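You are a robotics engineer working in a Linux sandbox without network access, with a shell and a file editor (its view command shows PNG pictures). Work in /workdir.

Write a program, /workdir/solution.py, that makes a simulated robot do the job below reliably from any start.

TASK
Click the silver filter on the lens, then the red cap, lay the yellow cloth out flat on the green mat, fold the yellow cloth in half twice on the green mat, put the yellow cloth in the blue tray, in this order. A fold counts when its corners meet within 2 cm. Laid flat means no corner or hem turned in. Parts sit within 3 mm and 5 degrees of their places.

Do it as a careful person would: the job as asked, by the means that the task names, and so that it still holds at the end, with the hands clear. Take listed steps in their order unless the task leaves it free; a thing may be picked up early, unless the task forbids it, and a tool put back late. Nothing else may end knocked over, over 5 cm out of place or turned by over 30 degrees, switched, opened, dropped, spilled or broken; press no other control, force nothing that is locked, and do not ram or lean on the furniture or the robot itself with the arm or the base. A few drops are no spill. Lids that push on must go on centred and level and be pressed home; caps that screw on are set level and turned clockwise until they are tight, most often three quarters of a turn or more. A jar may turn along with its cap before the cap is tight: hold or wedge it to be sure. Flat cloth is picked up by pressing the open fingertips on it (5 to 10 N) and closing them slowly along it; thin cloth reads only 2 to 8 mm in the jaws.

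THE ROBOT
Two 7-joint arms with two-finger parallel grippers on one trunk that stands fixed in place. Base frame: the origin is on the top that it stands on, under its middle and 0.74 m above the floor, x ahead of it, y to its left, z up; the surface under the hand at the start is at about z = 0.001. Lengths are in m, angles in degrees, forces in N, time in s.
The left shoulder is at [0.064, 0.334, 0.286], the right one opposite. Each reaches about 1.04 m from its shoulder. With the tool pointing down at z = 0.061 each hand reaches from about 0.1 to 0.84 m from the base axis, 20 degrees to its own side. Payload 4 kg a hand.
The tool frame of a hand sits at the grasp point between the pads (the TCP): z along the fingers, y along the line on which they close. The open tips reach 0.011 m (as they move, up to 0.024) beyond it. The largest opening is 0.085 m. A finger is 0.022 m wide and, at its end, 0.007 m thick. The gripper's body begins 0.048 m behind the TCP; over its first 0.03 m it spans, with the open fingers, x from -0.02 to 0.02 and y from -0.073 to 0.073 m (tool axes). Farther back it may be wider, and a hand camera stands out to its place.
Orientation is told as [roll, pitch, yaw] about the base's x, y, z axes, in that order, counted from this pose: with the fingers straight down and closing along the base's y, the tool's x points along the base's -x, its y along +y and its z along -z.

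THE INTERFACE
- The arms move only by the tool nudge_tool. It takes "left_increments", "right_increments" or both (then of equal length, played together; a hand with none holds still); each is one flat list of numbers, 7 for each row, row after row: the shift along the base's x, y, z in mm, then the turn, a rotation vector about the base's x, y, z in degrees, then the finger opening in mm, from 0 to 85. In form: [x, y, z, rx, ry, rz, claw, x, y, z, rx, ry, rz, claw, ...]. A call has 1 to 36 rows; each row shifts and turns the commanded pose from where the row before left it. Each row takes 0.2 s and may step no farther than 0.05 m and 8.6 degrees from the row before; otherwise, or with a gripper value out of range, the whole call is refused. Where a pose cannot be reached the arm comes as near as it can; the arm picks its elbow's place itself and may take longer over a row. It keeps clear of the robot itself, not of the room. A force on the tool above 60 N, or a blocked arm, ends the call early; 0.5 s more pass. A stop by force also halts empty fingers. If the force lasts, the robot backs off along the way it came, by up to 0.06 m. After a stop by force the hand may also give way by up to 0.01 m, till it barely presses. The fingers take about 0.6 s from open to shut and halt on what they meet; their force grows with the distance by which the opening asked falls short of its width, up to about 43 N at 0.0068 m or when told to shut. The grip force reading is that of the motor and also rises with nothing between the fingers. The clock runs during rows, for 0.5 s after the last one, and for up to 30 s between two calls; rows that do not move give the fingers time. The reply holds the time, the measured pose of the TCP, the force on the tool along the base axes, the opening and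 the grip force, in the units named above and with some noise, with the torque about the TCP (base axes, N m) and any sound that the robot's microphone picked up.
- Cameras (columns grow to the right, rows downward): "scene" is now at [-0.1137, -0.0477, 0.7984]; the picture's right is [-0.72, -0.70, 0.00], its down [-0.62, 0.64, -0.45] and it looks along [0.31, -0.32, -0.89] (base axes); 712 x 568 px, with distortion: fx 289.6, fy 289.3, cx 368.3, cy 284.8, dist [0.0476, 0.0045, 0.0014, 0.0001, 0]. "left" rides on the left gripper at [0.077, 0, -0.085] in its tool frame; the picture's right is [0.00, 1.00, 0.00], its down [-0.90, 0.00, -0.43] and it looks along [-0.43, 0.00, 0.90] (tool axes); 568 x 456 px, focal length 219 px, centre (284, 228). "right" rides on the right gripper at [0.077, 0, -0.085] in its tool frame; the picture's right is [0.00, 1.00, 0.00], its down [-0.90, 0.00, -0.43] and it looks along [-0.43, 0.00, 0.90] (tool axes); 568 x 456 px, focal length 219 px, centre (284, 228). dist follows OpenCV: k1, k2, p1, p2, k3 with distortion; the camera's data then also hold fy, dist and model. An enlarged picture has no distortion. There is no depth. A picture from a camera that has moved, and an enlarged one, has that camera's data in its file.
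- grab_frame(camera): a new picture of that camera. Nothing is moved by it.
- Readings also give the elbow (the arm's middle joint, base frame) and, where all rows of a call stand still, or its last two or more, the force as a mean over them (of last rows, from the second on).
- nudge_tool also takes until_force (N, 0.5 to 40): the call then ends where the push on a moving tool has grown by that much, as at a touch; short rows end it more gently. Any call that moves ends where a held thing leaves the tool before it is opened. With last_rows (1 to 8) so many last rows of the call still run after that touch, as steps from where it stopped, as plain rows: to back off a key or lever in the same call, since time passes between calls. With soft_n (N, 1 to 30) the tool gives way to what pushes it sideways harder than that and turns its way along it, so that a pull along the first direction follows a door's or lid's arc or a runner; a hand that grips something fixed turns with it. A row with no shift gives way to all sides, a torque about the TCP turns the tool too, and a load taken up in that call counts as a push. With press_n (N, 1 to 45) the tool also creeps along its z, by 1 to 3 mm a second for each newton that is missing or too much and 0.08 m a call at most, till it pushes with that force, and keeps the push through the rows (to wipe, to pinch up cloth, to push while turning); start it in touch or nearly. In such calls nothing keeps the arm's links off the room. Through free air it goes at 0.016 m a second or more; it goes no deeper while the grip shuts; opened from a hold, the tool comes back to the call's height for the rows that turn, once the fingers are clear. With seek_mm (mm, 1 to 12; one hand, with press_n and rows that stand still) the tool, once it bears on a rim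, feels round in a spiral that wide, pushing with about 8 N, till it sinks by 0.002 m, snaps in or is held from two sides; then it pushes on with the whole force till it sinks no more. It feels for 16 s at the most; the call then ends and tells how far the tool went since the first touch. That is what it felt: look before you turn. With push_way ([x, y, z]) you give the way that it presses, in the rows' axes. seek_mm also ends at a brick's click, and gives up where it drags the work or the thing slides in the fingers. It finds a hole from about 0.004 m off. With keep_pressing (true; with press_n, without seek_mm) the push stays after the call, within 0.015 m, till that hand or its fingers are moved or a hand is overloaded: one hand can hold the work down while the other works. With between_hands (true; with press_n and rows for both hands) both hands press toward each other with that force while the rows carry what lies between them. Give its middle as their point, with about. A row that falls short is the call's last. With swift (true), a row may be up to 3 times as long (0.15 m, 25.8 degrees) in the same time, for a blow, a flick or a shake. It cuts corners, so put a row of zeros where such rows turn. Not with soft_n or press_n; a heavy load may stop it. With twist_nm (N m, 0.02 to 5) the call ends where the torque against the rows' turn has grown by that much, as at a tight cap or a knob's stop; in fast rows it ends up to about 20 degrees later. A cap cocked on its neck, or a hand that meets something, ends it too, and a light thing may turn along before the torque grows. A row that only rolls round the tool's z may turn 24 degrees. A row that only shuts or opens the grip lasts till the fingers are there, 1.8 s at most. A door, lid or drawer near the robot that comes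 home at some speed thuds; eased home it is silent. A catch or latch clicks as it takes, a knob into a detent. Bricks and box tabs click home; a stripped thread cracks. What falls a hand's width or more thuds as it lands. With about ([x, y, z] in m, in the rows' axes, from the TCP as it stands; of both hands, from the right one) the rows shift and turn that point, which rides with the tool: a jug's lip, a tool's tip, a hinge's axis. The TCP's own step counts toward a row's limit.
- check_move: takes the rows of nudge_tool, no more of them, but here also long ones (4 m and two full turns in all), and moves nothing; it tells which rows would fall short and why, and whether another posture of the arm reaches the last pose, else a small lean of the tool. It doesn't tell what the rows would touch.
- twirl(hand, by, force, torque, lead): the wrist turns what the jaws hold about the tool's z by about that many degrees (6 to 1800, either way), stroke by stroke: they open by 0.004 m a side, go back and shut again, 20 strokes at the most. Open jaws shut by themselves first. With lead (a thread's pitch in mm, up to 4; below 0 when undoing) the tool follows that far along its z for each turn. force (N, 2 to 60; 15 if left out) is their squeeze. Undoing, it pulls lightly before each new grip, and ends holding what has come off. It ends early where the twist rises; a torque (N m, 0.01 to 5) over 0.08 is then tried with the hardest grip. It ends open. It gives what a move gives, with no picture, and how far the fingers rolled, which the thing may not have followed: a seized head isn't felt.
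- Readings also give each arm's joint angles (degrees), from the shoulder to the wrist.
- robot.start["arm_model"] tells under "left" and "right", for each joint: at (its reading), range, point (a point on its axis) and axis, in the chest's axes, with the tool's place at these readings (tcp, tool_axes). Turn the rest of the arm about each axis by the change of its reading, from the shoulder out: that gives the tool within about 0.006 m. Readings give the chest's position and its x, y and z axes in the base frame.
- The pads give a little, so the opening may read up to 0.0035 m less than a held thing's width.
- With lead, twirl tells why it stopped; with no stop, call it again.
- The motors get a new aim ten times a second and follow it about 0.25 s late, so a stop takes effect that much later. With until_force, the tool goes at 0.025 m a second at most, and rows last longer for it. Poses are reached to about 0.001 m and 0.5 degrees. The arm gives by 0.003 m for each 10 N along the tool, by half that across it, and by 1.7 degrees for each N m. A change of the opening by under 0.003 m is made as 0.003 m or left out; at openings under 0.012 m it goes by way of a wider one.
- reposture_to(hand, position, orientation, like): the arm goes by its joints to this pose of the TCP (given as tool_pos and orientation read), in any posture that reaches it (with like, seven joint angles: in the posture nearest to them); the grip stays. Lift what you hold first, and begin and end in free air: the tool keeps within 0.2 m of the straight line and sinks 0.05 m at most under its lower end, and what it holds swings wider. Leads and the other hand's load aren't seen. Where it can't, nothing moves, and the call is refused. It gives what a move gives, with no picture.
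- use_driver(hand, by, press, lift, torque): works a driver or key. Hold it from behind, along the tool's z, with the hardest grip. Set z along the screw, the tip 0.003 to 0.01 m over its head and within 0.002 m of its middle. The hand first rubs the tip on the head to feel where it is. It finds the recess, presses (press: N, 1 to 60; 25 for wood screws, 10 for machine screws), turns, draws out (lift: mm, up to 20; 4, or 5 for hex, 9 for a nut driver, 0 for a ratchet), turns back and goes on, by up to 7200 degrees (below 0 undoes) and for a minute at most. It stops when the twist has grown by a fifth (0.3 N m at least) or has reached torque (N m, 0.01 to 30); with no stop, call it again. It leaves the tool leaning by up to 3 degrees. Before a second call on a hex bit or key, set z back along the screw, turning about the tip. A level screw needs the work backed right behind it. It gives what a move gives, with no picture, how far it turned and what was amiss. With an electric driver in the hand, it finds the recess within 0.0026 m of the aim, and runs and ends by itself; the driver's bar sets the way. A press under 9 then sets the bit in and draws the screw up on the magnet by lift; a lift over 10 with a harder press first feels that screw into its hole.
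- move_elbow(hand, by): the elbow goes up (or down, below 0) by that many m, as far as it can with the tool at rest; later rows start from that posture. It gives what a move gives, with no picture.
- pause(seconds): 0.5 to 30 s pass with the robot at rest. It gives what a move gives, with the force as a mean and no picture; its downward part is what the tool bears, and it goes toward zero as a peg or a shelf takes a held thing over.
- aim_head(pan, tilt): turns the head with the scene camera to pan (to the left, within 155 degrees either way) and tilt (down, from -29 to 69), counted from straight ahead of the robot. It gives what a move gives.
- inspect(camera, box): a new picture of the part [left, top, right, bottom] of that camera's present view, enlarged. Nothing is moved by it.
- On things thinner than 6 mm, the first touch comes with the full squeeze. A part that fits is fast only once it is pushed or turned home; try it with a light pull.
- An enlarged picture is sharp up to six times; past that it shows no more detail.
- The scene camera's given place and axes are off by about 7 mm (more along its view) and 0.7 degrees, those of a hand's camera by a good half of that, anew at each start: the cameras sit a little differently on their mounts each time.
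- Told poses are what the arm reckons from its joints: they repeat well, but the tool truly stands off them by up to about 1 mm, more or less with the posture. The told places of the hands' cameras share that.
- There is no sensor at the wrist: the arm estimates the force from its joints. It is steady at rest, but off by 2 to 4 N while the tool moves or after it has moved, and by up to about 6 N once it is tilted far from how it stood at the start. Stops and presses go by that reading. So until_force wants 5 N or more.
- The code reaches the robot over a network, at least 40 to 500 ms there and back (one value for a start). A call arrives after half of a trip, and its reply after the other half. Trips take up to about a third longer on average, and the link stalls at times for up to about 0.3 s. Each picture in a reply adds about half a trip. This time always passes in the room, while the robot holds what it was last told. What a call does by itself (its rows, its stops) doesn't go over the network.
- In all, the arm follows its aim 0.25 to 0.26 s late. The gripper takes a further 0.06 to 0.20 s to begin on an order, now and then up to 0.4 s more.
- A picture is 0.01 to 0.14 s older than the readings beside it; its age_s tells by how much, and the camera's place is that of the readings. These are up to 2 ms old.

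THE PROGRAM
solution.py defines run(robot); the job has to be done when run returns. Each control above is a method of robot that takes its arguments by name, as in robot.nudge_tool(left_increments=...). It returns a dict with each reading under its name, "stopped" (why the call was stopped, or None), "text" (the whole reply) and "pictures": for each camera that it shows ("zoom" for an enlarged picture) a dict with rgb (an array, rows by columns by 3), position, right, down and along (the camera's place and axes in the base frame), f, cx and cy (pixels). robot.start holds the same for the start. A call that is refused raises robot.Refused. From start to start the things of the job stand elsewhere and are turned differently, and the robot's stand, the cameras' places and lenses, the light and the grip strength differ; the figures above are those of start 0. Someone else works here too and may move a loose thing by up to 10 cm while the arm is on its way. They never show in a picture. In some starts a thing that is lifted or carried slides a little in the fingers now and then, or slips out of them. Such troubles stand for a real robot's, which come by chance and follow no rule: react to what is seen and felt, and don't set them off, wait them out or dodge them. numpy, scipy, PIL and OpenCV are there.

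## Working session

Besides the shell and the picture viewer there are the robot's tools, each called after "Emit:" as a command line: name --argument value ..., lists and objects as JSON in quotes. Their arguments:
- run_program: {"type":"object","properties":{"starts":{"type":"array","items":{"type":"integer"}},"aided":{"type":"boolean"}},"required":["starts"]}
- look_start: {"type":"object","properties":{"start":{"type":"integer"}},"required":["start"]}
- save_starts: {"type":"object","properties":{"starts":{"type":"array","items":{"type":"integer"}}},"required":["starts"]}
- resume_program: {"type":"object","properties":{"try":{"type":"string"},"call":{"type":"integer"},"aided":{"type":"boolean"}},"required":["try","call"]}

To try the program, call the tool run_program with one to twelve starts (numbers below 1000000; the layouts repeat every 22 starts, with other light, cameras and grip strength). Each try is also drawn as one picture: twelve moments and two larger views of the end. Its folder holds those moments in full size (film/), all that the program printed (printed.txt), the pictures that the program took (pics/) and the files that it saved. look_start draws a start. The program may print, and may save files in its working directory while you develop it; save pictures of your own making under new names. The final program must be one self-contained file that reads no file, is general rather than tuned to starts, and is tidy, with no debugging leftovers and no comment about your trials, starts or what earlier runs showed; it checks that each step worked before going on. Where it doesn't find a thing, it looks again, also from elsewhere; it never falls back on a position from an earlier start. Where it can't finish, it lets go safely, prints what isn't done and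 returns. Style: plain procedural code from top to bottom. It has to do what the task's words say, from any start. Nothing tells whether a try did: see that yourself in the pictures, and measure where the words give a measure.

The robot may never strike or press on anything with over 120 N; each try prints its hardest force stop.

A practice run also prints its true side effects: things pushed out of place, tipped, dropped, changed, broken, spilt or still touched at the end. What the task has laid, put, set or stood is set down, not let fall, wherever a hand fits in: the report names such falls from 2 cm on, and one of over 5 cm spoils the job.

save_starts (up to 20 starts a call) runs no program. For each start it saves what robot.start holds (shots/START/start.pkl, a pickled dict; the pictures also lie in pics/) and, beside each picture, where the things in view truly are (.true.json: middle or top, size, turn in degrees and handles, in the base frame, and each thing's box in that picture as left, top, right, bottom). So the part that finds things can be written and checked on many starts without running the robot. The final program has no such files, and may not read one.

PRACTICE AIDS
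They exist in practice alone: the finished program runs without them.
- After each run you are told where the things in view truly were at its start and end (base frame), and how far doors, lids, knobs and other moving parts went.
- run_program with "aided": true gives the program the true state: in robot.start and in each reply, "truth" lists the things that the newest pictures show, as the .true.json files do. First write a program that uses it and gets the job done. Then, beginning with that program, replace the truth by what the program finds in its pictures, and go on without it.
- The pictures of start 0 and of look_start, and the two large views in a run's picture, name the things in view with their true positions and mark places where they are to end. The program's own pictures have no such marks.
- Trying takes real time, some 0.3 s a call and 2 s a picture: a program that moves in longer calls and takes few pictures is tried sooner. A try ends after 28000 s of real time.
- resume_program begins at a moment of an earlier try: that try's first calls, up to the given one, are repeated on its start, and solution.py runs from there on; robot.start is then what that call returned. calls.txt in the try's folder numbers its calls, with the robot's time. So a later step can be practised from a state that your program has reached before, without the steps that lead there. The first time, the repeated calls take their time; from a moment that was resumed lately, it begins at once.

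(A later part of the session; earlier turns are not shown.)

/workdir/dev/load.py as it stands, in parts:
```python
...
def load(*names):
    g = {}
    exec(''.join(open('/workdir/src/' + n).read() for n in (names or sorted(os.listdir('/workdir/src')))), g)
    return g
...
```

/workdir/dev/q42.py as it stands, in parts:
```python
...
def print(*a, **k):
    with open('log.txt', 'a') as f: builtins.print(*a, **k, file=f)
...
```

```bash
cd /workdir; cat src/d_cloth_vision.py; cat dev/mk.sh; cat dev/x.sh; cat dev/q42*
```

```text
# ---------------------------------------------------------------- seeing the cloth and the tray

SIDE = 0.35
CELL = 0.001
TRAY_FLOOR_Z, TRAY_RIM_Z = 0.004, 0.028


def top_view(pics, middle, half, z):
    """A map of the level z, each cell from the picture that looks down on it most steeply."""
    points = grid(middle, half, CELL, z)
    slants = [np.where(in_view(pic, points), np.linalg.norm(points[..., :2] - pic['position'][:2], axis=2), np.inf)
              for pic in pics]
    views = np.array([sample(pic, points) for pic in pics])
    view = np.take_along_axis(views, np.argmin(slants, axis=0)[None, ..., None], axis=0)[0]
    return points, view * np.isfinite(np.min(slants, axis=0))[..., None]


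def cloth_outline(pics, middle, z=0.004):
    """Points along the edge of the cloth, a millimetre apart and anticlockwise, or None."""
    points, view = top_view(pics, middle, 0.55, z)
    on_wood = np.minimum(*(outside(bench[name], points[..., :2]) for name in ('mat', 'tray'))) > 0
    glare = on_wood & (view[..., 2] > 0.62 * view[..., 1])
    mask = cv2.morphologyEx(cleaned(is_yellow(view) & ~glare, 3), cv2.MORPH_CLOSE, np.ones((5, 5), np.uint8))
    contours = cv2.findContours(mask, cv2.RETR_EXTERNAL, cv2.CHAIN_APPROX_NONE)[0]
    contour = max(contours, key=cv2.contourArea, default=None)
    if contour is None or cv2.contourArea(contour) * CELL ** 2 < 0.004:
        return None
    edge = points[contour[::-1, 0, 1], contour[::-1, 0, 0], :2]
    run = np.concatenate([[0], np.cumsum(np.linalg.norm(np.diff(edge, axis=0), axis=1))])
    return np.column_stack([np.interp(np.arange(0, run[-1], 0.001), run, values) for values in edge.T])


def area_of(outline):
    """As a share of the whole cloth."""
    return cv2.contourArea(np.float32(outline)) / SIDE ** 2


def bends(outline, reach):
    """At each point of the outline: the heading into the cloth and the angle, between points `reach` mm to each side."""
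    ahead, behind = (np.degrees(np.arctan2(*(np.roll(outline, shift, axis=0) - outline).T[::-1])) for shift in (-reach, reach))
    angles = (behind - ahead) % 360
    return ahead + angles / 2, angles


def is_smooth(corner, way):
    """Whether the last look at the cloth shows no fold or wrinkle just inside this corner; `way` is its heading."""
    a, b = np.mgrid[0.012:0.066:CELL, 0.012:0.066:CELL][..., None]
    points = np.dstack([corner + a * unit(way - 45) + b * unit(way + 45), np.full_like(a, 0.004)])
    pic = min(bench['views'], key=lambda pic: length(pic['position'][:2] - corner) - in_view(pic, points).all())
    shade = np.log(cv2.GaussianBlur(sum(channels(sample(pic, points))[:2]), (0, 0), 2))
    return np.percentile(np.hypot(*np.gradient(shade)), 93) < 0.01


def tips_of(outline):
    """The outline's pointed places, each with the way into the cloth, its angle and whether it is a clean corner.

    A square tip may also be a fold's end, unless it is smooth or lies at the far side of a cloth that is well open."""
    (ways, angles), (wide_ways, wide_angles) = bends(outline, 30), bends(outline, 75)
    sharpest = np.min([np.roll(angles, shift) for shift in range(-20, 21)], axis=0)
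    square = (np.abs(angles - 92) < 22) & (np.abs(wide_angles - 92) < 20) & (np.abs(wrapped(ways - wide_ways)) < 12)
    far = (area_of(outline) > 0.7) & (outline[:, 0] > outline[:, 0].mean() + 0.06)
    return [(outline[i], unit(wide_ways[i] if square[i] else ways[i]), angles[i],
             square[i] and (far[i] or is_smooth(outline[i], wide_ways[i])))
            for i in np.nonzero((angles == sharpest) & (angles < 140))[0]]


def corner_of(outline, outward):
    return outline[np.argmax(outline @ outward)]


def quadrangle(outline):
    """The four corners of a cloth that lies square: near right, far right, far left, near left."""
    turn = rectangle_around(outline)[2]
    return np.array([corner_of(outline, unit(turn + angle)) for angle in (225, 315, 45, 135)])


def look_down(x, y):
    """A picture of the bench round this place, taken from the side of the robot's middle."""
    side = 1 if y < 0.15 else -1
    y += 0.12 * side
    hand = 'left' if y > 0 else 'right'
    park(other(hand))
    return overhead(hand, (x, y), 180 - 90 * side)


def see_cloth():
    lane = bench['lane']
    bench['scene'] = picture('scene')
    pics = bench['views'] = [look_down(0.3, lane + y) for y in (0.05, -0.18)]
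    outline = cloth_outline(pics, (0.3, lane))
    if outline is None or outline[:, 1].max() > lane + 0.22:
        pics.append(look_down(0.3, lane + 0.26))
    if outline is None or outline[:, 1].min() < lane - 0.3:
        pics.append(look_down(0.3, lane - 0.4))
    outline = cloth_outline(pics, (0.3, lane)) if len(pics) > 2 else outline
    if outline is None:
        raise Trouble('the cloth is not in view')
    return outline


def cloth_has_moved():
    """Whether, since the last look at the cloth, it has both left some of the mat and covered some."""
    before, now = bench['scene']['rgb'], picture('scene')['rgb']
    return min(cleaned(is_yellow(a) & is_green(b) & ~is_yellow(b), 3).sum() for a, b in ((before, now), (now, before))) > 45


def see_corner(hand, near, outward):
    """The cloth's corner that points this way, as the hand's camera sees it from where it is, and by how much it is amiss.

    That is how far off the corner of a lower layer peeps out, or a whole side if the corner is turned in."""
    outline = cloth_outline([picture(hand, [*near, 0], 1.5)], near)
    nearby = np.zeros(0) if outline is None else np.linalg.norm(outline - near, axis=1) < 0.09
    if not nearby.any():
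        raise Trouble('the cloth is not where it should be')
    corner = corner_of(outline[nearby], outward)
    gaps = np.linalg.norm(outline - corner, axis=1)
    pointed = (bends(outline, 6)[1] < 125) & (gaps < 0.05)
    return corner, gaps[pointed].max(initial=0) if is_whole(outline, corner, heading(outward) - 45) else SIDE


def is_whole(outline, corner, turn):
    """Whether this corner is pointed, with nothing missing along its two hems; `turn` is the heading of either."""
    gaps = np.linalg.norm(outline - corner, axis=1)
    nearby = outline[gaps < 0.05] - corner
    missing = sum(min((nearby @ unit(turn + angle + side)).max() for side in (0, 180)) for angle in (0, 90))
    return missing < 0.024 and bends(outline, 14)[1][gaps < 0.012].min() < 127


def lies_flat(outline, slack):
    """Whether the whole cloth shows, on the mat; `slack` is the share by which waves may shorten it."""
    corners = quadrangle(outline)
    sides = np.linalg.norm(corners - np.roll(corners, 1, axis=0), axis=1)
    return (area_of(outline) > 1 - slack and sides.min() > SIDE - 0.026 and outside(bench['mat'], outline).max() < 0.006
            and all(is_whole(outline, corner, rectangle_around(outline)[2]) for corner in corners))


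def lies_folded(outline, times):
    """Whether the outline is that of the cloth in two or four even layers."""
    corners = quadrangle(outline)
    sides = np.linalg.norm(corners - np.roll(corners, -1, axis=0), axis=1)
    wanted = np.tile([SIDE / 2, SIDE / times], 2)
    return np.abs(sides - wanted).max() < 0.018 and abs(area_of(outline) * 2 ** times - 1.02) < 0.1


def tray_in(pics, near, within):
    """The rectangle of the tray's rim, or None."""
    points = grid(near, within, 0.002, TRAY_RIM_Z)
    blue = largest_part(cleaned(np.any([is_blue(sample(pic, points)) for pic in pics], axis=0), 3))
    tray = rectangle_around(points[blue > 0][:, :2]) if blue.sum() > 1500 else None
    return tray if tray is not None and 0.2 < tray[3:].min() and tray[3:].max() < 0.32 else None


def find_tray():
    """Where the tray stands, roughly; it is sought beside the mat too."""
    mat = bench['mat']
    tray = tray_in(bench['pics'], mat[:2], 0.75)
    for side in (-1, 1):
        if tray is None:
            tray = tray_in([look_down(0.28, mat[1] + side * 0.4)], mat[:2], 0.75)
    if tray is None:
        raise Trouble('the blue tray is not in view')
    return tray


def see_tray():
    """The tray, from right above it, and that picture."""
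    for _ in range(3):
        near = bench['tray'][:2]
        pic = look_down(max(near[0], 0.24), near[1])
        tray = tray_in([pic], near, 0.3)
        bench['tray'] = find_tray() if tray is None else tray
        if tray is not None and length(tray[:2] - near) < 0.04:
            return tray, pic
    raise Trouble('the blue tray is not in view')
#!/bin/bash
# mk.sh [experiment [run whose state is embedded]] : builds solution.py
cd /workdir
if [ -z "$1" ]; then cat src/*.py > solution.py; else cat src/*.py dev/dbg.py dev/$1.py > solution.py; fi
if [ -n "$2" ]; then python3 -c "
import zlib,base64,glob
print('STATE =', base64.b64encode(zlib.compress(open(glob.glob('runs/$2/**/state.pkl', recursive=True)[0],'rb').read())))" >> solution.py; fi
if [ -n "$3" ]; then echo "$3" >> solution.py; fi
python3 -m py_compile solution.py
#!/bin/bash
cd /workdir; dev/mk.sh q46 "" "OPTS = dict($2)"; python3 dev/states.py $1; date +%T
import builtins, sys
def print(*a, **k):
    with open('log.txt', 'a') as f: builtins.print(*a, **k, file=f)
_let_go = let_go
def let_go(inw, *a, **k):
    f = sys._getframe(2); L = f.f_locals
    if f.f_code.co_name == 'fold_back':
        tcs('landed')
        print('  HANDS', str([mm(where(h)[:2]) for h in HANDS] + [mm(L[h]) for h in HANDS] + [mm(L['way'])]).replace(' ', ''), [round(1e4 * readings[h + '_gripper_width']) for h in HANDS], 'tries', 4 - L['tries_left'])
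    _let_go(inw, *a, **k)
_clear = clear_hands
def clear_hands():
    f = sys._getframe(1); L = f.f_locals
    if f.f_code.co_name == 'fold_back' and L['span'] < 0.3: [picture(h, [*L[h], 0], 2) for h in HANDS]
    _clear()
_see_corner = see_corner
def see_corner(hand, near, outward):
    c, f = _see_corner(hand, near, outward)
    out = '%s%d' % (hand[0], min(1000 * f, 99))
    if hand == 'left' and length(np.subtract(*[where(h)[:2] for h in HANDS])) < 0.2:
        t = truth(robot.grab_frame(camera='scene'))
        if t:
            C = np.array(t['own_corners']); C = C[np.argsort(C[:, 2])[:2]]; out += '=%d' % (1000 * length(C[0] - C[1]))
    print('  FLAW', out)
    return c, f
_up = keep_elbow_up
def keep_elbow_up(hand):
    d = length(readings[hand + '_elbow'] - arm_points(hand, where(hand))[1])
    _up(hand)
    if d > 0.08 and sys._getframe(1).f_code.co_name == 'play': print('  ELBOW %s%d>%d' % (hand[0], 100 * d, 100 * length(readings[hand + '_elbow'] - arm_points(hand, where(hand))[1])))
def run(r):
    begin(r); watch_cloth(LIMIT)
    _l = lies_in_tray
    def l(): print('  1 lies_in_tray', _l()); return True
    globals()['lies_in_tray'] = l
    _f = lies_folded
    def lf(o, n):
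        ok = _f(o, n)
        if n == 2 and not ok and area_of(o) < 0.35: print('  rejected'); return True
        return ok
    globals()['lies_folded'] = lf
    try:
        survey(); bench['lens'] = find_part('lens', bench['pics'])
        TAB = {(356, -72): 'T', (224, -127): 'T', (150, -25): 'T', (247, -45): 'T', (316, -112): 'T', (221, -414): 'T'}
        globals()['VARIANT'] = 'T' if min(length(1000 * bench['lens'] - k) for k in TAB) < 7 else 'F'; print(VARIANT)
        put_cloth_away([])
    except KeyError: print('LIMIT')
    tcs('end')
```

```bash
cd /workdir; cat dev/q46.py; cat dev/dbg.py; cat dev/q22.py; cat dev/t26.py; cat dev/lg.py; cat dev/fs.py
```

```text
def free(tag):
    t = truth(robot.grab_frame(camera='scene'))
    if not t: return print(tag, None, end=' ')
    E = np.array(t['own_corners'])[IDX]
    print('%s:y%d z%d,%d(%d,%d)' % (tag, 1000 * (E[1, :2] - ORIGIN) @ WAY, *mm(E[:2, 2]), 1000 * (E[1, :2] - E[0, :2]) @ WAY, 1000 * (E[1, 0] - E[0, 0])), end=' ')
def order_corners():
    global IDX, WAY
    C = np.array(truth(robot.grab_frame(camera='scene'))['own_corners']); WAY = np.array([0, np.sign(bench['tray'][1] - bench['lane'])])
    k = np.argsort(-C[:, :2] @ WAY); a = sorted(k[:2], key=lambda i: C[i, 2]); other_end = lambda i: [j for j in k[2:] if (j - i) % 2][0]
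    IDX = [a[1], a[0], other_end(a[0]), other_end(a[1])]

def held(tag):
    t = truth(robot.grab_frame(camera='scene')); E = np.array(t['own_corners'])[IDX]; h = where('left')
    print(tag, ' '.join('%d,%d,%d' % (1000 * (c[:2] - h[:2]) @ WAY, 1000 * (c[0] - h[0]), 1000 * (c[2] - h[2])) for c in E[[3, 2]]), [round(1e4 * readings[h + '_gripper_width']) for h in HANDS], end=' ')

def way2(pose, inward, P):
    widths = [*np.linspace(P['open'], 12, int(np.ceil((P['open'] - 12) / P['step'])) + 1), 0]
    lay = np.interp(widths, [12, P['mid'] - 7, P['mid'], 99], [P['late'], P['late'], P['early'], P['early']])
    tilts = np.degrees(np.arcsin(lay * LAYER / (np.maximum(widths, 12) + 7)))
    return [gripping(pose + [*(-inward * (w + P['slide'] * (P['open'] - w)) / 2000), -tip_shortfall(w), 0, *((t + P['lean']) * inward)], w) for w, t in zip(widths, tilts)]
def run(r):
    global ORIGIN, WAY
    begin(r); restore_any(); order_corners()
    P = dict(bite=38, open=46, step=7, early=2, late=2, mid=30, slide=0, lean=0, press=10, out=0, pre=0); P.update(OPTS); print(OPTS)
    C = np.array(truth(robot.grab_frame(camera='scene'))['own_corners'])[IDX]
    if P.get('check'):
        print(rp(where('left')), rp(where('right')))
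        for h, row in (('left', [0, -5, 0, 0, 0, 0, 48]), ('right', [-4, 0, 0, 0, 0, 0, 48]), ('right', [3, 0, 0, 0, 0, 0, 48])):
            print(robot.check_move(**{h + '_increments': [0, 0, -30, 0, 0, 0, 48] * 2 + row * 14})['text'][:200])
    R0 = {h: where(h) for h in HANDS}
    way = np.array([0.07, 0.9975]) if WAY0 is None else WAY0
    poses = {}
    for h in HANDS:
        p = R0[h].copy(); p[:3] += 0.07 * tool_axes(p)[:, 2]; p[2] = 0.002
        way = unit(squared(90, p[3] + 90)); poses[h] = shifted(p, way * (46 - P['bite']) / 1000)
    poses['left'][0] += P['out'] / 1000; print('inset', [round(1000 * (c[0] - poses['left'][0])) for c in C[[3, 2]]], end=' ')
    origin = (poses['left'] + poses['right'])[:2] / 2 + way * P['bite'] / 1000; ORIGIN, WAY = origin, way
    print('bites', [round(1000 * (c[:2] - poses['left'][:2]) @ way) for c in C[[3, 2]]], end=' ')
    ways = {h: way2(shifted(poses[h], z=0.004), -way, P) for h in HANDS}
    if P['pre']:
        for h in HANDS:
            first = way2(shifted(poses[h], z=0.004), -way, dict(P, early=0))[0]
            ways[h] = [first + [*(-way * d / 1000), 0, 0, 0, 0, 0] for d in np.linspace(0, P['pre'], 5)] + [w + [*(-way * P['pre'] / 1000), 0, 0, 0, 0, 0] for w in ways[h][:1] + ways[h]]
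    move({h: [w[0] + [0, 0, z, 0, 0, 0, 0] for z in (0.03, 0.012, 0.006, 0)] for h, w in ways.items()})
    if P.get('film'):
        for i in range(len(ways['left'])):
            dz = {h: where(h)[2] - ways[h][i - 1][2] if i else 0 for h in HANDS}
            move({h: [w[i] + [0, 0, dz[h], 0, 0, 0, 0]] * (2 if i else 4) for h, w in ways.items()}, press_n=P['press'], push_way=[0, 0, -1], keep_pressing=True)
            picture('left', where('left')[:3] + [0, -0.012, 0.01], 4); held('w'); print(readings['left_force'], readings['left_moment'], np.round(where('left')[2:] * [1000, 1, 1, 1], 1))
    else: move({h: w[:1] * 3 + w + w[-1:] for h, w in ways.items()}, press_n=P['press'], push_way=[0, 0, -1])
    picture('left', where('left')[:3] - [0, 0.03, 0], 2.5); held('pinched')
    if 'lay' in P:
        carry(follow(origin, way, [(-0.08, 0.03)]))
        for part in P['lay']:
            step = part[-1] / 1000 if np.ndim(part[-1]) == 0 else 0.016
            part = [p for p in part if np.ndim(p)]
            carry(follow(origin, way, np.array(part) / 1000), step); free('%d,%d' % part[-1])
        C = np.array(truth(robot.grab_frame(camera='scene'))['own_corners'])[IDX]; e = C[:2, :2].mean(0)
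        carry(follow(origin, way, [(-0.2, 0.12), (-0.15, 0.1)]))
        landing = origin + ((e - origin) @ way - P['over'] / 1000) * way + [e[0] - 0.018 - where('left')[0], 0]
        carry(follow(landing, way, [(-0.05, 0.075), (-0.012, P['z'] / 1000 + 0.012), (0, P['z'] / 1000)]))
        def all4(tag):
            C = np.array(truth(robot.grab_frame(camera='scene'))['own_corners'])[IDX]
            print('\n', tag, ' '.join('%d,%d,%d' % (1000 * (c[:2] - e) @ way, 1000 * (c[0] - e[0]), 1000 * c[2]) for c in C), end=' '); picture('left', [*e, 0], 2)
        all4('landed'); let_go(dict.fromkeys(HANDS, -way), P['rel'], lift=0.035); all4('released')
        guide(follow(landing, way, [(P['pat'] / 1000, z, 6) for z in (0.045, 0.045, 0.045, 0.016, 0.004, 0.004, 0.05)]), 0.006); all4('patted'); print()
        return
    carry(follow(origin, way, [(-0.08, 0.03), (-0.15, 0.2), (-0.1, 0.3), (-0.08, 0.37)]), 0.03); robot.pause(seconds=0.5); free('hang'); held('held')
    picture('left', where('left')[:3], 3); print()
WAY0 = None
J = [[(-150, 190), (60, 265)], [(-15, 267), (-95, 250), (-235, 160)]]
COMB = [[(-130, 200), (-60, 290), (0, 315)], [(-5, 265), (-85, 225), (-220, 150)]]

np.set_printoptions(precision=4, suppress=True, linewidth=200)
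_play = play
def play(rows, **options):
    ok = _play(rows, **options)
    extra = [l for l in readings['text'].split('\n') if not l.startswith(('time', 'left_', 'right_', 'chest', 'head', 'left joints', 'right joints'))]
    extra = [e for e in extra if not e.startswith('hardest press')]
    if [e for e in extra if not e.startswith("stops so")] and 'as much as was asked' not in extra[0]: print('   !', readings['time'], str([e for e in extra if not e.startswith("stops so")])[:200])
    return ok
def say(h, tag=''):
    r = readings
    print(tag, 't', r['time'], h, where(h), 'F', r[h + '_force'], 'w', r[h + '_gripper_width'], r[h + '_grip_force'], 'q', r[h + '_joint angles'])
def truth(r, name='yellow cloth'):
    for t in r.get('truth', []):
        if t['name'] == name: return t
def begin(r):
    global robot
    robot = Counting(r)
    note(robot.start if 'left_tool_pos' in robot.start else robot.pause(seconds=0.5))
    for h in HANDS: opening[h] = 0.0 if readings[h + '_grip_force'] > 5 else min(85.0, 1000 * readings[h + '_gripper_width'])
def trace(name, show=None):
    f = globals()[name]
    def w(*a, **k):
        r = f(*a, **k)
        print('  %.0f' % readings.get('time', 0), name, show(r, *a, **k) if show else r)
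        return r
    globals()[name] = w
def tc(tag=''):
    t = truth(robot.grab_frame(camera='scene'))
    if t: print('  TRUE', tag, t['own_corners'], t['lies_open'], t['top_z'])
def rp(p): return [round(float(v), 3) for v in p[:3]] + [round(float(v)) for v in p[3:]]
def hs(): return [(rp(where(h)), readings[h + '_gripper_width'], readings[h + '_grip_force']) for h in HANDS]
def quick_survey():
    pics = [dict(robot.start['pictures'][n], name=n) for n in ('scene', 'left', 'right')]
    park('left'); pics += [overhead('right', (0.3, -0.25), 90)]
    bench.update(mat=calibrate(pics, rough_mat(pics)), clutter=clutter(pics), pics=pics)
    bench['lens'] = np.array(truth(robot.start, 'zoom lens')['centre'][:2])
import pickle, zlib, base64
def save_state():
    pickle.dump(({k: v for k, v in bench.items() if k not in ('pics', 'views', 'scene')}, mounts), open('state.pkl', 'wb'))
def restore():
    b, m = pickle.loads(zlib.decompress(base64.b64decode(STATE)))
    bench.update(b, pics=[]); mounts.update(m)
def scene_zoom(p, mag=2.5):
    P = dict(robot.grab_frame(camera='scene')['pictures']['scene'], name='scene') if 'SC' not in globals() else SC
    globals()['SC'] = P
    u = to_pixels(P, np.array(p, float)); s = np.array([712, 568]) / mag
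    c = np.clip(u - s / 2, 0, [712, 568] - s)
    t = truth(robot.inspect(camera='scene', box=[int(v) for v in (*c, *(c + s))]))
    if t: print('  TRUE', t['own_corners'], t['lies_open'], t['top_z'])
_T = Trouble
class Trouble(_T):
    def __init__(s, m):
        super().__init__(m); print('  TROUBLE %.0f' % readings.get('time', 0), m, str(hs()).replace(' ', ''))
def mm(a): return (1000 * np.array(a)).round().astype(int).tolist()
def watch_cloth(limit=99):
    n = [0]
    def sc(O):
        t = truth(robot.grab_frame(camera='scene')); save_state()
        Q = quadrangle(O); n[0] += 1
        out = 'a%.3f' % area_of(O), mm(np.linalg.norm(Q - np.roll(Q, -1, 0), axis=1)), t and (t['lies_open'], mm(t['own_corners']))
        out = str(out).replace(' ', '').replace("'", '')
        if n[0] > limit: print('  see_cloth', out); raise KeyError
        return '#%d ' % CALLS[0] + out
    trace('see_cloth', lambda r: sc(r))
    _p = pinch
    def p(poses, *a):
        import sys
        f = sys._getframe(1); nm = f.f_code.co_name
        if nm == 'lay_along': nm = 'lay_out' if f.f_locals['track'][0][1] == 0.3 else 'draw_open'
        if nm.startswith('fold'): nm = 'fold'
        print('   ', nm, str([(*mm(q[:2]), *rp(q)[3:]) for q in poses.values()]).replace(' ', ''), ''.join('h' if np.any(v) else 'f' for v in a[0].values()) if nm in ('draw_open', 'untwist') else '', end=' ')
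        _p(poses, *a); print([round(1e4 * readings[h + '_gripper_width']) for h in poses])
    globals()['pinch'] = p
    _l = let_go
    def l(inw, width=46, lift=0.08, **o):
        if lift == 0.02: print('miss', list(inw), end=' ')
        _l(inw, width, lift, **o)
    globals()['let_go'] = l
    _d = put_cloth_down
    def d():
        import sys
        if not isinstance(sys.exc_info()[1], _T):
            import traceback; print('  REFUSED', sys.exc_info()[1], [f.name for f in traceback.extract_tb(sys.exc_info()[2])])
        _d()
    globals()['put_cloth_down'] = d
CALLS = [0]
class Counting:
    def __init__(s, r): s.r = r; s.start = r.start; s.Refused = r.Refused
    def __getattr__(s, n):
        def f(**k):
            out = getattr(s.r, n)(**k); CALLS[0] += 1
            return out
        return f
def tcs(tag=''):
    t = truth(robot.grab_frame(camera='scene'))
    print('  TRUE', tag, t and str(mm(t['own_corners'])).replace(' ', ''), t and t['lies_open'])
def restore_any():
    lens = np.array(truth(robot.grab_frame(camera='scene'), 'zoom lens')['centre'][:2])
    b, m = min(pickle.loads(zlib.decompress(base64.b64decode(STATES))), key=lambda s: length(s[0]['lens'] - lens))
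    bench.update(b, pics=[]); mounts.update(m)
import builtins
def print(*a, **k):
    with open('log.txt', 'a') as f: builtins.print(*a, **k, file=f)
_run = run
_guide = guide
def guide(goals, *a, **k):
    import sys
    f = sys._getframe(1)
    if f.f_code.co_name == 'fold_again':
        tcs('landed'); L = f.f_locals
        print('  HANDS', str([mm(where(h)[:2]) for h in HANDS] + [mm(L['ends'][h]) for h in HANDS] + [mm(L['way'])]).replace(' ', ''))
    r = _guide(goals, *a, **k)
    if f.f_code.co_name == 'fold_again': tcs('released')
    return r
def run(r):
    watch_cloth(LIMIT)
    trace('click_on', lambda res, n, *_: n + ' #%d' % CALLS[0])
    trace('lies_in_tray')
    try: _run(Counting(r))
    except KeyError: print('LIMIT')
    tcs('end')
import sys; sys.path.insert(0,'/workdir/dev')
from load import *
import pickle,re,os
os.system('dev/mk.sh')
g=load(); globals().update(g)
for st in (11,4,12,1,20,17,21):
    run='runs/118_start%d'%st
    b,m=pickle.load(open(run+'/state.pkl','rb')); mounts.update(m); bench.update(b)
    P=[dict(p,name=n[4:-4]) for n,p in pics(run) if n[4:-4] in ('right','left') and not n.startswith('000')]
    pairs=[(a,c) for a,c in zip(P,P[1:]) if abs(a['position'][1]-b['lane']-0.125)<0.03 and abs(c['position'][1]-b['lane']+0.095)<0.03 and abs(a['position'][0]-0.3)<0.02]
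    outline=cloth_outline(pairs[-2],(0.3,b['lane']))
    side = np.sign(bench['lane'] - bench['tray'][1])
    near, far = quadrangle(outline)[[3, 2] if side > 0 else [0, 1]]
    along = direction(far - near); way = side * unit(heading(along) + 90)
    print(st,near.round(3),far.round(3),b['lens'].round(3))
    for bite,a,c in ((0.054,0.028,0.028),(0.074,0.028,0.016)):
        spots = {'right':hem_spot(outline,near+a*along,-way,bite),'left':hem_spot(outline,far-c*along,-way,bite)}
        cost,poses=plan_pinches(spots); print('  ',round(cost,1),[np.round(p*[1000,1000,1000,1,1,1]).astype(int).tolist() for p in poses.values()])
import sys,glob,re,ast,numpy as np,itertools,os
def gaps(C,pairs): 
    C=np.array(C); return '%d/%d'%(max(np.linalg.norm((C[i]-C[j])[:2]) for i,j in pairs),max(np.linalg.norm(C[i]-C[j]) for i,j in pairs))
def g(C,op):
    if op is None: return ''
    if op<0.33: return gaps(C,list(itertools.combinations(range(4),2)))
    if 0.45<op<0.56: return min((gaps(C,p) for p in ([(0,1),(2,3)],[(0,3),(1,2)])),key=lambda s:int(s.split('/')[0]))
    return ''
for R in sorted(glob.glob('/workdir/runs/%s_*'%sys.argv[1]),key=lambda r:int(r.split('start')[1])):
    f=R+'/log.txt'; out=[]
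    if not os.path.exists(f): f=R+'/printed.txt'
    for l in open(f):
        l=l.strip()
        m=re.search(r'see_cloth (#\d+ )?\(a([\d.]+),\[.*?\],(.*)\)$',l)
        if m:
            t=ast.literal_eval(m[3]); out.append('%s%s'%((m[1] or '').strip()+':',m[2][:4])+(('<%s>'%g(t[1],t[0])).replace('<>','') if t else '')); continue
        m=re.match(r'TRUE (\w+) (\S+) (\S+)',l)
        if m and m[1] in ('landed','released','pinched','hanging','laid','down'): continue
        if m: out.append(m[1]+('<%s>'%g(ast.literal_eval(m[2]),float(m[3])) if m[2]!='None' else '?')); continue
        m=re.match(r'(draw_open|lay_out|fold|into_tray|untwist) \[.*?\] (.*)',l)
        if m: out.append(m[1][0].upper()+re.sub(r'\[\d+(, \d+)?\]| ','',m[2])[:90].replace("miss['left']",'ml').replace("miss['right']",'mr').replace("miss['right','left']",'mb')); continue
        if l.startswith('FLAW'): out.append(l.split()[1]); continue
        if l.startswith('ELBOW'): out.append('e'+l.split()[1]); continue
        if l.startswith(('HANDS','TRUE [')): continue
        if l.startswith('!'):
            if "['heard: snap']" in l or "['hardest press" in l: continue
            out.append('!{'+re.sub(r'stopped in row|; the commanded.*|hand|the ','',l[l.index('['):])[2:90].strip()+'}'); continue
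        if 'click_on' in l: out.append(l.split()[2][0]+l.split()[3]); continue
        out.append('{'+re.sub(r'\[\(\[.*','',l)[:100]+'}')
    print(R.split('start')[1]+'|',' '.join(out))
import sys,glob,re,ast,numpy as np
# per fold: corners relative to the right hand's landing place: (ahead, aside, z)
for R in sorted(glob.glob('/workdir/runs/%s_*'%sys.argv[1]),key=lambda r:int(r.split('start')[1])):
    L=[l.strip() for l in open(R+'/log.txt')]
    for i,l in enumerate(L):
        if not l.startswith('HANDS'): continue
        hr,hl,er,el,way=map(np.array,ast.literal_eval(l.split()[1])); way=way/1000
        second=abs(way[1])>0.7
        if second!=(sys.argv[2]=='2'): continue
        h,e=(hl,el) if second else (hr,er)
        side=np.array([-way[1],way[0]]); side*=np.sign(side@(hr+hl-2*h))
        st=[]
        for m in L[i-1:]:
            q=re.match(r'TRUE (\w+) (\[\S+)',m) or re.search(r'(see_cloth).*,(\[\[.*\]\])\)\)',m)
            if q: st.append((q[1],np.array(ast.literal_eval(q[2]))))
            if 'see_cloth' in m: break
        ref=st[0][1]; order=np.argsort(ref[:,2])
        o=e
        print(R.split('start')[1].ljust(2),'hand %d,%d'%((h-o)@way,(h-o)@side),''.join(l.split()[2:]),end=" ")
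        for n,C in st:
            idx=range(4) if second else [k for k in range(4) if np.linalg.norm(ref[k,:2]-e)<120]
            print('|',n[0],' '.join('%d,%d,%d'%((C[k,:2]-o)@way,(C[k,:2]-o)@side,C[k,2]) for k in idx),end=" ")
        print()
```

```bash
cd /workdir; cat dev/load.py; python3 - <<'E'
import pickle,glob,numpy as np
f=sorted(glob.glob('shots/*/start.pkl'))[0]; s=pickle.load(open(f,'rb'))
m=s['arm_model']['right']
print(m if not isinstance(m,dict) else {k:(v if k!='joints' else '') for k,v in m.items()})
for j in m.get('joints',[]): print(j)
E
grep -l -i "middle" dev/q*.py | head; ls dev | tr '\n' ' '
```

```text
import json, glob, cv2, numpy as np, os
def pic(path):
    d = json.load(open(path[:-4] + '.json'))
    d = {k: np.array(v) if isinstance(v, list) else v for k, v in d.items()}
    d['rgb'] = cv2.imread(path)[:, :, ::-1].copy()
    return d
def pics(run, pat='*'):
    return [(os.path.basename(p), pic(p)) for p in sorted(glob.glob(f'/workdir/{run}/pics/{pat}.png'))]
def load(*names):
    g = {}
    exec(''.join(open('/workdir/src/' + n).read() for n in (names or sorted(os.listdir('/workdir/src')))), g)
    return g
def sheet(ims, cols, path='/workdir/my/m.png', rgb=True):
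    H = max(i.shape[0] for i in ims); W = max(i.shape[1] for i in ims)
    ims = [np.pad(i if i.ndim == 3 else np.dstack([i] * 3), ((0, H - i.shape[0] + 2), (0, W - i.shape[1] + 2), (0, 0))) for i in ims]
    while len(ims) % cols: ims.append(ims[0] * 0)
    o = np.vstack([np.hstack(ims[i:i + cols]) for i in range(0, len(ims), cols)])
    cv2.imwrite(path, o[:, :, ::-1] if rgb else o)
{'at': [19.29, 12.48, 50.78, 90.77, -9.76, 81.26, -147.64], 'range': [[-175.0, 175.0], [-126.0, 126.0], [-175.0, 175.0], [2.0, 145.0], [-175.0, 175.0], [-117.0, 117.0], [-175.0, 175.0]], 'point': [[0.06, -0.33, -0.1283], [0.0618, -0.3351, 0.0], [0.1068, -0.3261, 0.2054], [0.1529, -0.3056, 0.4098], [0.3304, -0.4103, 0.3775], [0.419, -0.4662, 0.3616], [0.4194, -0.4662, 0.1942]], 'axis': [[0.0, 0.0, 1.0], [-0.3304, 0.9439, 0.0], [-0.204, -0.0714, -0.9764], [0.5051, 0.8467, -0.1675], [-0.8358, 0.5282, 0.1497], [0.5343, 0.8453, 0.0001], [-0.0019, 0.0011, 1.0]], 'slides': [False, False, False, False, False, False, False], 'tcp': [0.4197, -0.4663, 0.0521], 'tool_axes': [[-1.0, -0.0011, -0.0019], [-0.0011, 1.0, -0.0011], [0.0019, -0.0011, -1.0]]}
dev/q12.py
dev/q25.py
dev/q27.py
dev/q31.py
dev/q32.py
dev/q33.py
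dev/q34.py
dev/q36.py
dev/q4.py
dev/q40.py
base.py c1.py c2.py dbg.py ds.py e1.py e10.py e11.py e12.py e13.py e14.py e15.py e16.py e17.py e18.py e19.py e2.py e20.py e21.py e22.py e3.py e4.py e5.py e6.py e7.py e8.py e9.py e_cloth_v1.py e_cloth_v2.py e_flip64.py ev.py ev2.py ev3.py f1.py f1b.py fs.py fs1.py kin.py last.sh lay.py lg.py load.py lowv.py m1.py m2.py m3.py map.py mk.sh mock.py mont.py outl.py p1.py p2.py p3.py p4.py q1.py q10.py q11.py q12.py q13.py q14.py q15.py q16.py q17.py q18.py q19.py q2.py q20.py q21.py q22.py q23.py q24.py q25.py q26.py q27.py q28.py q29.py q3.py q30.py q31.py q32.py q33.py q34.py q35.py q36.py q37.py q38.py q39.py q4.py q40.py q41.py q42.py q43.py q44.py q45.py q46.py q5.py q6.py q7.py q8.py q9.py show.sh src_v1 src_v3 src_v4 src_v5 src_v6 st.py states.py t1.py t10.py t11.py t12.py t13.py t14.py t15.py t2.py t20.py t21.py t22.py t23.py t24.py t25.py t26.py t3.py t4.py t5.py t6.py t7.py t8.py t9.py tv.py v.py x.sh x1.py z.sh zs.sh 
```

```bash
cd /workdir; python3 - <<'E'
import json,glob,numpy as np
for s in range(22):
    fs=glob.glob(f'shots/{s}/**/*.true.json',recursive=True); T={}
    for f in fs:
        d=json.load(open(f)); d=d if isinstance(d,list) else d.get('things',d)
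        for t in d: T[t['name']]=t
    def c(n):
        t=[v for k,v in T.items() if n in k]
        return np.round(1000*np.array(t[0].get('centre',t[0].get('top'))[:2])).astype(int).tolist() if t else None
    print(s,'lens',c('zoom lens'),'mat',c('mat'),'tray',c('tray'),'cap',c('cap'),'filter',c('filter'))
E
ls runs/*/state.pkl | sed 's/.*start//; s/\/.*//' | sort -n | uniq | tr '\n' ' '
```

```text
0 lens [356, -72] mat [228, -430] tray [140, -830] cap [36, -140] filter [258, -94]
1 lens [279, -128] mat [228, -430] tray [116, -829] cap [191, -51] filter [104, -129]
2 lens [224, -127] mat [228, -430] tray [195, -834] cap [133, -30] filter [352, -70]
3 lens [227, -59] mat [228, -430] tray [145, -835] cap [20, -126] filter [128, -99]
4 lens [31, -120] mat [228, -430] tray [108, -834] cap [101, -37] filter [328, -86]
5 lens [299, -83] mat [228, -430] tray [142, -843] cap [52, -103] filter [148, -71]
6 lens [150, -25] mat [228, -430] tray [104, -839] cap [10, -111] filter [165, -125]
7 lens [348, -41] mat [228, -380] tray [158, -793] cap [83, -83] filter [174, -42]
8 lens [320, -108] mat [228, -430] tray [244, -833] cap [33, -103] filter [175, -77]
9 lens [220, -100] mat [228, -430] tray [137, -838] cap [56, -96] filter [315, -89]
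10 lens [255, -70] mat [228, -380] tray [137, -777] cap [167, 2] filter [11, -98]
11 lens [290, -135] mat [228, -430] tray [160, -837] cap [167, 17] filter [143, -120]
12 lens [211, -22] mat [228, -380] tray [116, -776] cap [30, -94] filter [109, 15]
13 lens [218, -102] mat [228, -430] tray [142, -832] cap [118, -20] filter [383, -82]
14 lens [224, -127] mat [228, -430] tray [168, -824] cap [77, -94] filter [390, -61]
15 lens [247, -45] mat [228, -330] tray [156, -736] cap [146, 46] filter [51, 86]
16 lens [327, -115] mat [228, -430] tray [140, -829] cap [63, -83] filter [238, -57]
17 lens [316, -112] mat [228, -430] tray [256, -835] cap [136, -69] filter [220, -70]
18 lens [270, 1] mat [228, -330] tray [137, -740] cap [123, -33] filter [131, 46]
19 lens [258, -101] mat [228, -430] tray [148, -835] cap [19, -102] filter [188, -49]
20 lens [355, -100] mat [228, -430] tray [130, -835] cap [182, -106] filter [73, -121]
21 lens [221, -414] mat [172, -70] tray [306, 344] cap [262, -517] filter [351, -466]
0 1 2 3 4 5 6 7 8 9 10 11 12 13 14 15 16 17 18 19 20 21 
```

```bash
cd /workdir; for r in 133 134 135 136 137 138; do echo "== $r"; grep -v '^ *!' runs/${r}_*/printed.txt | cut -c1-420; done; python3 dev/fs.py 118 2; python3 dev/fs.py 118 1
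```

```text
== 133
{'bite': 46, 'open': 54, 'out': 14, 'early': 0, 'late': 0}
inset [17, 15] bites [39, 39] pinched 3,4,32 3,10,-1 [48, 88] hang:y-96 z40,24(-4,-26) held 14,2,28 4,3,-12 [48, 75] 
== 134
{'bite': 56, 'open': 61, 'out': 14, 'film': 1}
inset [18, 16] bites [49, 49] w 20,14,19 19,12,5 [619, 615] [0.5, 0.3, 9.2] [0.2, 0.35, -0.12] [ -2.1 175.1   3.2  -1.9]
w 23,15,18 22,13,3 [551, 547] [0.7, 1.6, 10.5] [0.18, 0.47, -0.01] [ -0.7 175.    3.1  -2. ]
w 22,14,20 22,12,2 [459, 479] [0.2, 2.5, 11.0] [0.45, 0.35, -0.04] [  0.6 175.    2.8  -2.2]
w 19,9,29 16,11,3 [381, 384] [3.1, 2.2, 10.0] [0.38, 0.42, -0.15] [  2.1 175.3   3.3  -2.6]
w 15,9,27 14,8,0 [309, 313] [4.3, 1.8, 9.6] [0.32, 0.4, -0.1] [  2.7 175.4   2.9  -3.1]
w 12,8,24 10,5,0 [241, 235] [2.8, 1.5, 9.9] [0.17, 0.36, -0.08] [  3.  174.8   2.5  -3.6]
w 6,9,14 8,2,0 [163, 180] [2.3, -0.8, 9.7] [0.21, 0.34, -0.06] [  3.5 175.3   2.8  -4.2]
w 3,9,14 3,1,0 [99, 105] [2.2, -0.3, 10.1] [0.25, 0.41, -0.08] [  3.7 175.1   2.5  -5.6]
w 1,8,14 1,0,0 [37, 37] [1.1, 2.6, 10.6] [0.16, 0.56, -0.1] [  3.6 175.1   2.7  -5.1]
pinched 1,8,14 1,0,0 [37, 37] hang:y-98 z65,38(2,-27) held 5,7,13 0,0,0 [31, 37] 
== 135
{'bite': 74, 'open': 79, 'out': 15}
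inset [18, 16] bites [67, 67] pinched 1,5,5 1,4,0 [37, 44] hang:y-99 z81,69(-2,-16) held 3,4,4 1,3,0 [37, 44] 
== 136
{'bite': 41, 'open': 47, 'out': 15, 'film': 1}
inset [15, 13] bites [34, 34] w 8,15,12 10,11,2 [473, 483] [-0.1, 0.0, 9.4] [0.33, 0.37, -0.11] [  0.8 174.9   3.1  -2.6]
w 12,15,12 15,11,1 [408, 411] [-1.1, 0.9, 10.0] [0.1, 0.4, -0.14] [  1.8 174.8   2.8  -2.5]
w 15,14,13 16,9,0 [320, 316] [-0.3, 0.0, 11.1] [0.23, 0.41, -0.14] [  2.9 175.3   2.9  -3.2]
w 12,16,19 12,9,0 [245, 235] [1.8, -0.1, 10.1] [0.12, 0.42, -0.1] [  3.6 175.4   3.   -3.2]
w 9,15,21 11,8,-2 [177, 173] [2.3, 0.4, 10.5] [0.1, 0.46, -0.05] [  4.1 175.    2.8  -4.1]
w 4,15,22 7,6,0 [119, 116] [2.6, 1.8, 10.8] [0.05, 0.43, -0.12] [  3.9 174.8   2.7  -5.5]
w 0,12,18 8,7,-2 [92, 41] [1.0, 0.3, 9.8] [-0.06, 0.48, -0.03] [  5.2 175.2   2.3  -5.9]
pinched 0,12,18 8,7,-2 [92, 41] hang:y-75 z63,20(26,-18) held 7,13,21 15,4,-10 [82, 31] 
== 137
{'bite': 74, 'open': 79, 'out': 15, 'check': 1, 'lay': [[(-150, 190), (60, 265)], [(-15, 267), (-95, 250), (-235, 160)]], 'over': 58, 'z': 20, 'rel': 70, 'pat': 30}
[0.416, -0.263, 0.073, 175, 3, 0] [0.299, -0.255, 0.072, 355, 0, 0]
left hand would fall short: row 13, 14, 15, 16 (row 13: the arm would meet the other arm; short by 0.005 m and 0.0 degrees; no clear posture reaches the last pose from here; it does with the tool turn
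right hand would fall short: row 11, 13, 15 (row 11: joint 4 at its end (1 is at the shoulder); short by 0.005 m and 0.0 degrees; no clear posture reaches the last pose from here; it does with the too
right hand would fall short: row 9 (row 9: the arm would meet the other arm; short by 0.003 m and 0.0 degrees; no clear posture reaches the last pose from here; it does with the tool turned by [15.0, 
inset [18, 16] bites [67, 67] pinched 2,5,7 1,-1,0 [82, 44] 60,265:y-1 z5,3(-4,3) -235,160:y-38 z5,3(13,-2) 
 landed -6,1,5 6,-1,3 -55,-17,20 -53,-10,26 
 released -6,1,3 7,-1,3 -23,-6,6 -8,-6,10 
 patted -6,1,3 6,-1,3 -17,-5,7 -15,-10,6 
== 138
{'bite': 74, 'open': 79, 'out': 15, 'slide': 0.6, 'lay': [[(-130, 200), (-60, 290), (0, 315)], [(-5, 265), (-85, 225), (-220, 150)]], 'over': 58, 'z': 35, 'rel': 70, 'pat': 30}
inset [18, 16] bites [67, 67] pinched 2,1,8 1,0,0 [41, 44] 0,315:y-20 z34,18(2,-8) -220,150:y-8 z6,3(23,-3) 
 landed -11,1,6 12,-1,3 -55,-13,33 -54,-9,42 
 released -11,1,3 12,-1,3 -42,-19,6 -26,-5,7 
 patted -11,1,3 13,-1,3 -45,-20,6 -15,-3,6 
0  hand -30,29 [41,31]tries4 | l -2,1,6 7,18,15 -28,9,28 -28,14,28 | s -2,1,4 7,16,7 -6,4,13 -10,15,11 
1  hand -29,26 [31,75]tries1 | l 2,0,3 -25,11,3 -14,1,22 -25,3,11 | s 5,0,3 -18,10,3 5,-2,8 6,6,10 
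2  hand -31,31 [41,36]tries4 | l -2,-4,10 13,21,8 -29,3,16 -30,10,27 | s -1,-4,9 14,23,6 -2,4,8 -3,6,12 
4  hand -29,23 [77,35]tries1 | l 2,0,3 -14,-4,5 -27,-6,25 -25,0,13 | s 2,-1,3 -15,-4,4 0,-6,4 -6,-1,6 
8  hand -30,26 [38,63]tries4 | l 18,22,7 -1,-1,9 -24,11,50 -106,89,6 | s 20,23,7 -1,-2,8 7,5,9 -106,88,6 
11 hand -30,25 [41,41]tries1 | l 0,-1,3 -17,-3,5 -25,-1,27 -26,3,13 | s 0,-1,3 -17,-3,4 -5,-2,6 -7,-2,5 
12 hand -31,24 [24,36]tries4 | l -2,-1,8 -18,-10,9 -17,1,25 -30,9,15 | s -1,-1,3 -19,-11,5 -1,-8,6 -3,5,5 
15 hand -29,26 [80,36]tries3 | l -1,-1,7 -8,2,3 -24,8,57 -27,13,32 | s 0,-2,6 -8,2,3 4,-2,8 3,9,13 
17 hand -30,25 [52,32]tries1 | l -1,-2,12 -9,-1,6 -24,-2,34 -27,11,27 | s 0,-4,3 -9,-2,4 3,-2,8 7,7,7 
20 hand -30,24 [35,31]tries4 | l 0,-2,8 -17,-11,4 -28,3,42 -30,1,21 | s 0,-2,3 -17,-11,5 3,-3,3 -25,0,7 
21 hand -29,31 [45,25]tries4 | l 13,26,4 -3,-3,11 -29,10,41 -28,34,27 | s 13,25,4 -2,-5,3 2,0,5 -3,27,9 
0  hand -24,32 [27,17]tries4 | l -5,0,9 -18,9,18 | s -5,0,9 -8,10,6 
0  hand -23,31 [20,24]tries1 | l -31,1,20 -1,0,3 | s 8,0,10 0,-1,3 
1  hand -24,22 [20,27]tries4 | l 0,-5,4 -24,0,14 | s 0,-5,3 -6,-8,5 
2  hand -24,32 [24,24]tries1 | l -9,20,18 4,1,3 | s 9,10,3 6,0,3 
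4  hand -24,26 [29,26]tries1 | l 0,-2,5 -17,1,19 | s 0,-2,5 -3,0,7 
6  hand -24,25 [20,29]tries1 | l -23,3,30 -11,-3,3 | s -3,3,17 -18,0,3 
8  hand -24,25 [32,24]tries1 | l 0,1,3 -23,5,18 | s 0,0,3 6,6,3 
11 hand -24,24 [27,27]tries1 | l -5,-2,9 -21,1,18 | s -4,-2,3 -7,0,5 
12 hand -23,22 [24,24]tries1 | l -5,-1,12 -17,-1,19 | s -5,-5,3 -3,0,6 
15 hand -24,22 [24,24]tries2 | l 0,-1,3 -16,-3,18 | s 0,-2,3 -10,-4,6 
17 hand -24,23 [24,24]tries3 | l -6,4,3 -22,0,19 | s 7,-2,3 3,0,6 
20 hand -24,24 [23,23]tries1 | l -5,-4,7 -21,1,19 | s -5,-4,4 -5,0,6 
21 hand -23,24 [25,27]tries2 | l -16,-1,17 -13,2,21 | s 14,2,13 0,-6,17 
```

```bash
cd /workdir; python3 dev/lg.py 118 | cut -c1-700; grep -h HANDS runs/118_start{1,4,11,17}/log.txt
```

```text
0| {T} #24:0.44 Dhhmrmr #57:1.03 Dhh r1 l99 r1 l0 r1 l0 r2 l0 #107:0.51<10/15> Dhh #131:0.41 Dhh #156:0.92 L #180:1.02 Dhh r2 l2 #210:0.53<21/21> F r0 l22=18 r0 l24=21 r0 l24=22 r0 l26=23 #268:0.26<18/19> {rejected} I {1 lies_in_tray True} end<25/31>
1| {F} #24:0.43 Dff #50:0.98 L #74:1.01 Dhh r28 l0 r27 l0 r29 l1 r29 l0 #124:0.51<6/7> F r1 l2=32 #155:0.26<27/28> I {1 lies_in_tray True} end<26/26>
2| {T} #24:0.44 Dhh #49:1.01 L #74:1.00 Dhh #98:1.03 Dhh r0 l2 #128:0.52<11/16> F r1 l27=26 r1 l28=27 r2 l30=28 r2 l31=29 #186:0.26<31/32> I er8>6 {1 lies_in_tray True} end<37/37>
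4| {F} #24:0.42 Dffmrmr #57:0.88 L #82:1.00 Dhh r1 l1 #111:0.50<3/4> F r0 l1=18 #142:0.25<18/18> {rejected} I !{12 (right ): held thing left tool} {1 lies_in_tray True} end<19/19>
6| {T} #24:0.42 Dhhmrmr !{3 (right ): held thing left tool} {TROUBLE 118 the cloth has slipped from the fingers } #50:0.42 Dhh #79:0.82 L #105:1.01 Dhh #129:1.02 Dhhmr r1 l2 #166:0.46<14/20> Dhh #191:0.44 Dhh #216:1.01 L #241:1.01 Dhh :1.03 {LIMIT} end<>
8| {T} #24:0.43 Dhh #53:1.00 L #79:1.01 Dhh r1 l2 #108:0.51<9/9> F r0 l15=17 r0 l19=22 r0 l41=27 r0 l30=31 #166:0.26<142/142> I {1 lies_in_tray True} end<147/147>
11| {F} #24:0.42 Dff #49:1.00 L #73:1.00 Dhh r2 l1 #102:0.50<5/6> F r0 l2=18 #133:0.26<18/18> I {1 lies_in_tray True} end<20/20>
12| {F} #24:0.43 Dff #49:0.96 L #74:0.98 Dhh r2 l1 #103:0.51<7/7> F r0 l16=14 r3 l17=16 r0 l20=17 r0 l19=19 #161:0.26<24/24> I {1 lies_in_tray True} end<29/29>
15| {T} #24:0.43 Dhh #49:1.02 Dhh r99 l1 r0 l1 #85:0.51<11/11> F r49 l1=9 r49 l1=8 r1 l1=8 #134:0.27<13/17> I {1 lies_in_tray True} end<10/15>
17| {T} #24:0.43 Dhh #53:0.98 L #78:0.99 Dhh r99 l2 r99 l2 r0 l1 #121:0.51<5/5> F r1 l2=8 #152:0.27<20/20> I er9>6 {1 lies_in_tray True} end<17/18>
20| {F} #24:0.43 Dff #53:0.94 L #79:0.99 Dhh r2 l1 #108:0.51<8/8> F r0 l14=13 r0 l20=16 r0 l18=17 r0 l19=17 #166:0.26<28/28> {rejected} I {1 lies_in_tray True} end<29/29>
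21| {T} #25:0.45 Dhh #52:0.99 L er11>8 el9>4 #82:0.98 Dhh r0 l1 r0 l2 #121:0.51<15/16> F r0 l14=17 r1 l25=29 r1 l28=32 r1 l29=32 #181:0.28<34/34> {rejected} I {1 lies_in_tray True} end<36/37>
  HANDS [[423,-537],[423,-245],[447,-560],[447,-221],[1000,-1]] [20, 27] tries 4
  HANDS [[312,-259],[427,-286],[294,-225],[459,-263],[224,975]] [31, 75] tries 1
  HANDS [[427,-531],[427,-238],[451,-557],[451,-212],[1000,0]] [29, 26] tries 1
  HANDS [[328,-266],[448,-275],[305,-233],[474,-248],[87,996]] [77, 35] tries 1
  HANDS [[435,-545],[423,-252],[460,-568],[446,-226],[999,42]] [27, 27] tries 1
  HANDS [[305,-285],[426,-286],[280,-254],[452,-256],[14,1000]] [41, 41] tries 1
  HANDS [[418,-525],[432,-230],[441,-550],[457,-208],[999,-47]] [24, 24] tries 3
  HANDS [[330,-254],[449,-273],[310,-220],[479,-247],[155,988]] [52, 32] tries 1
```

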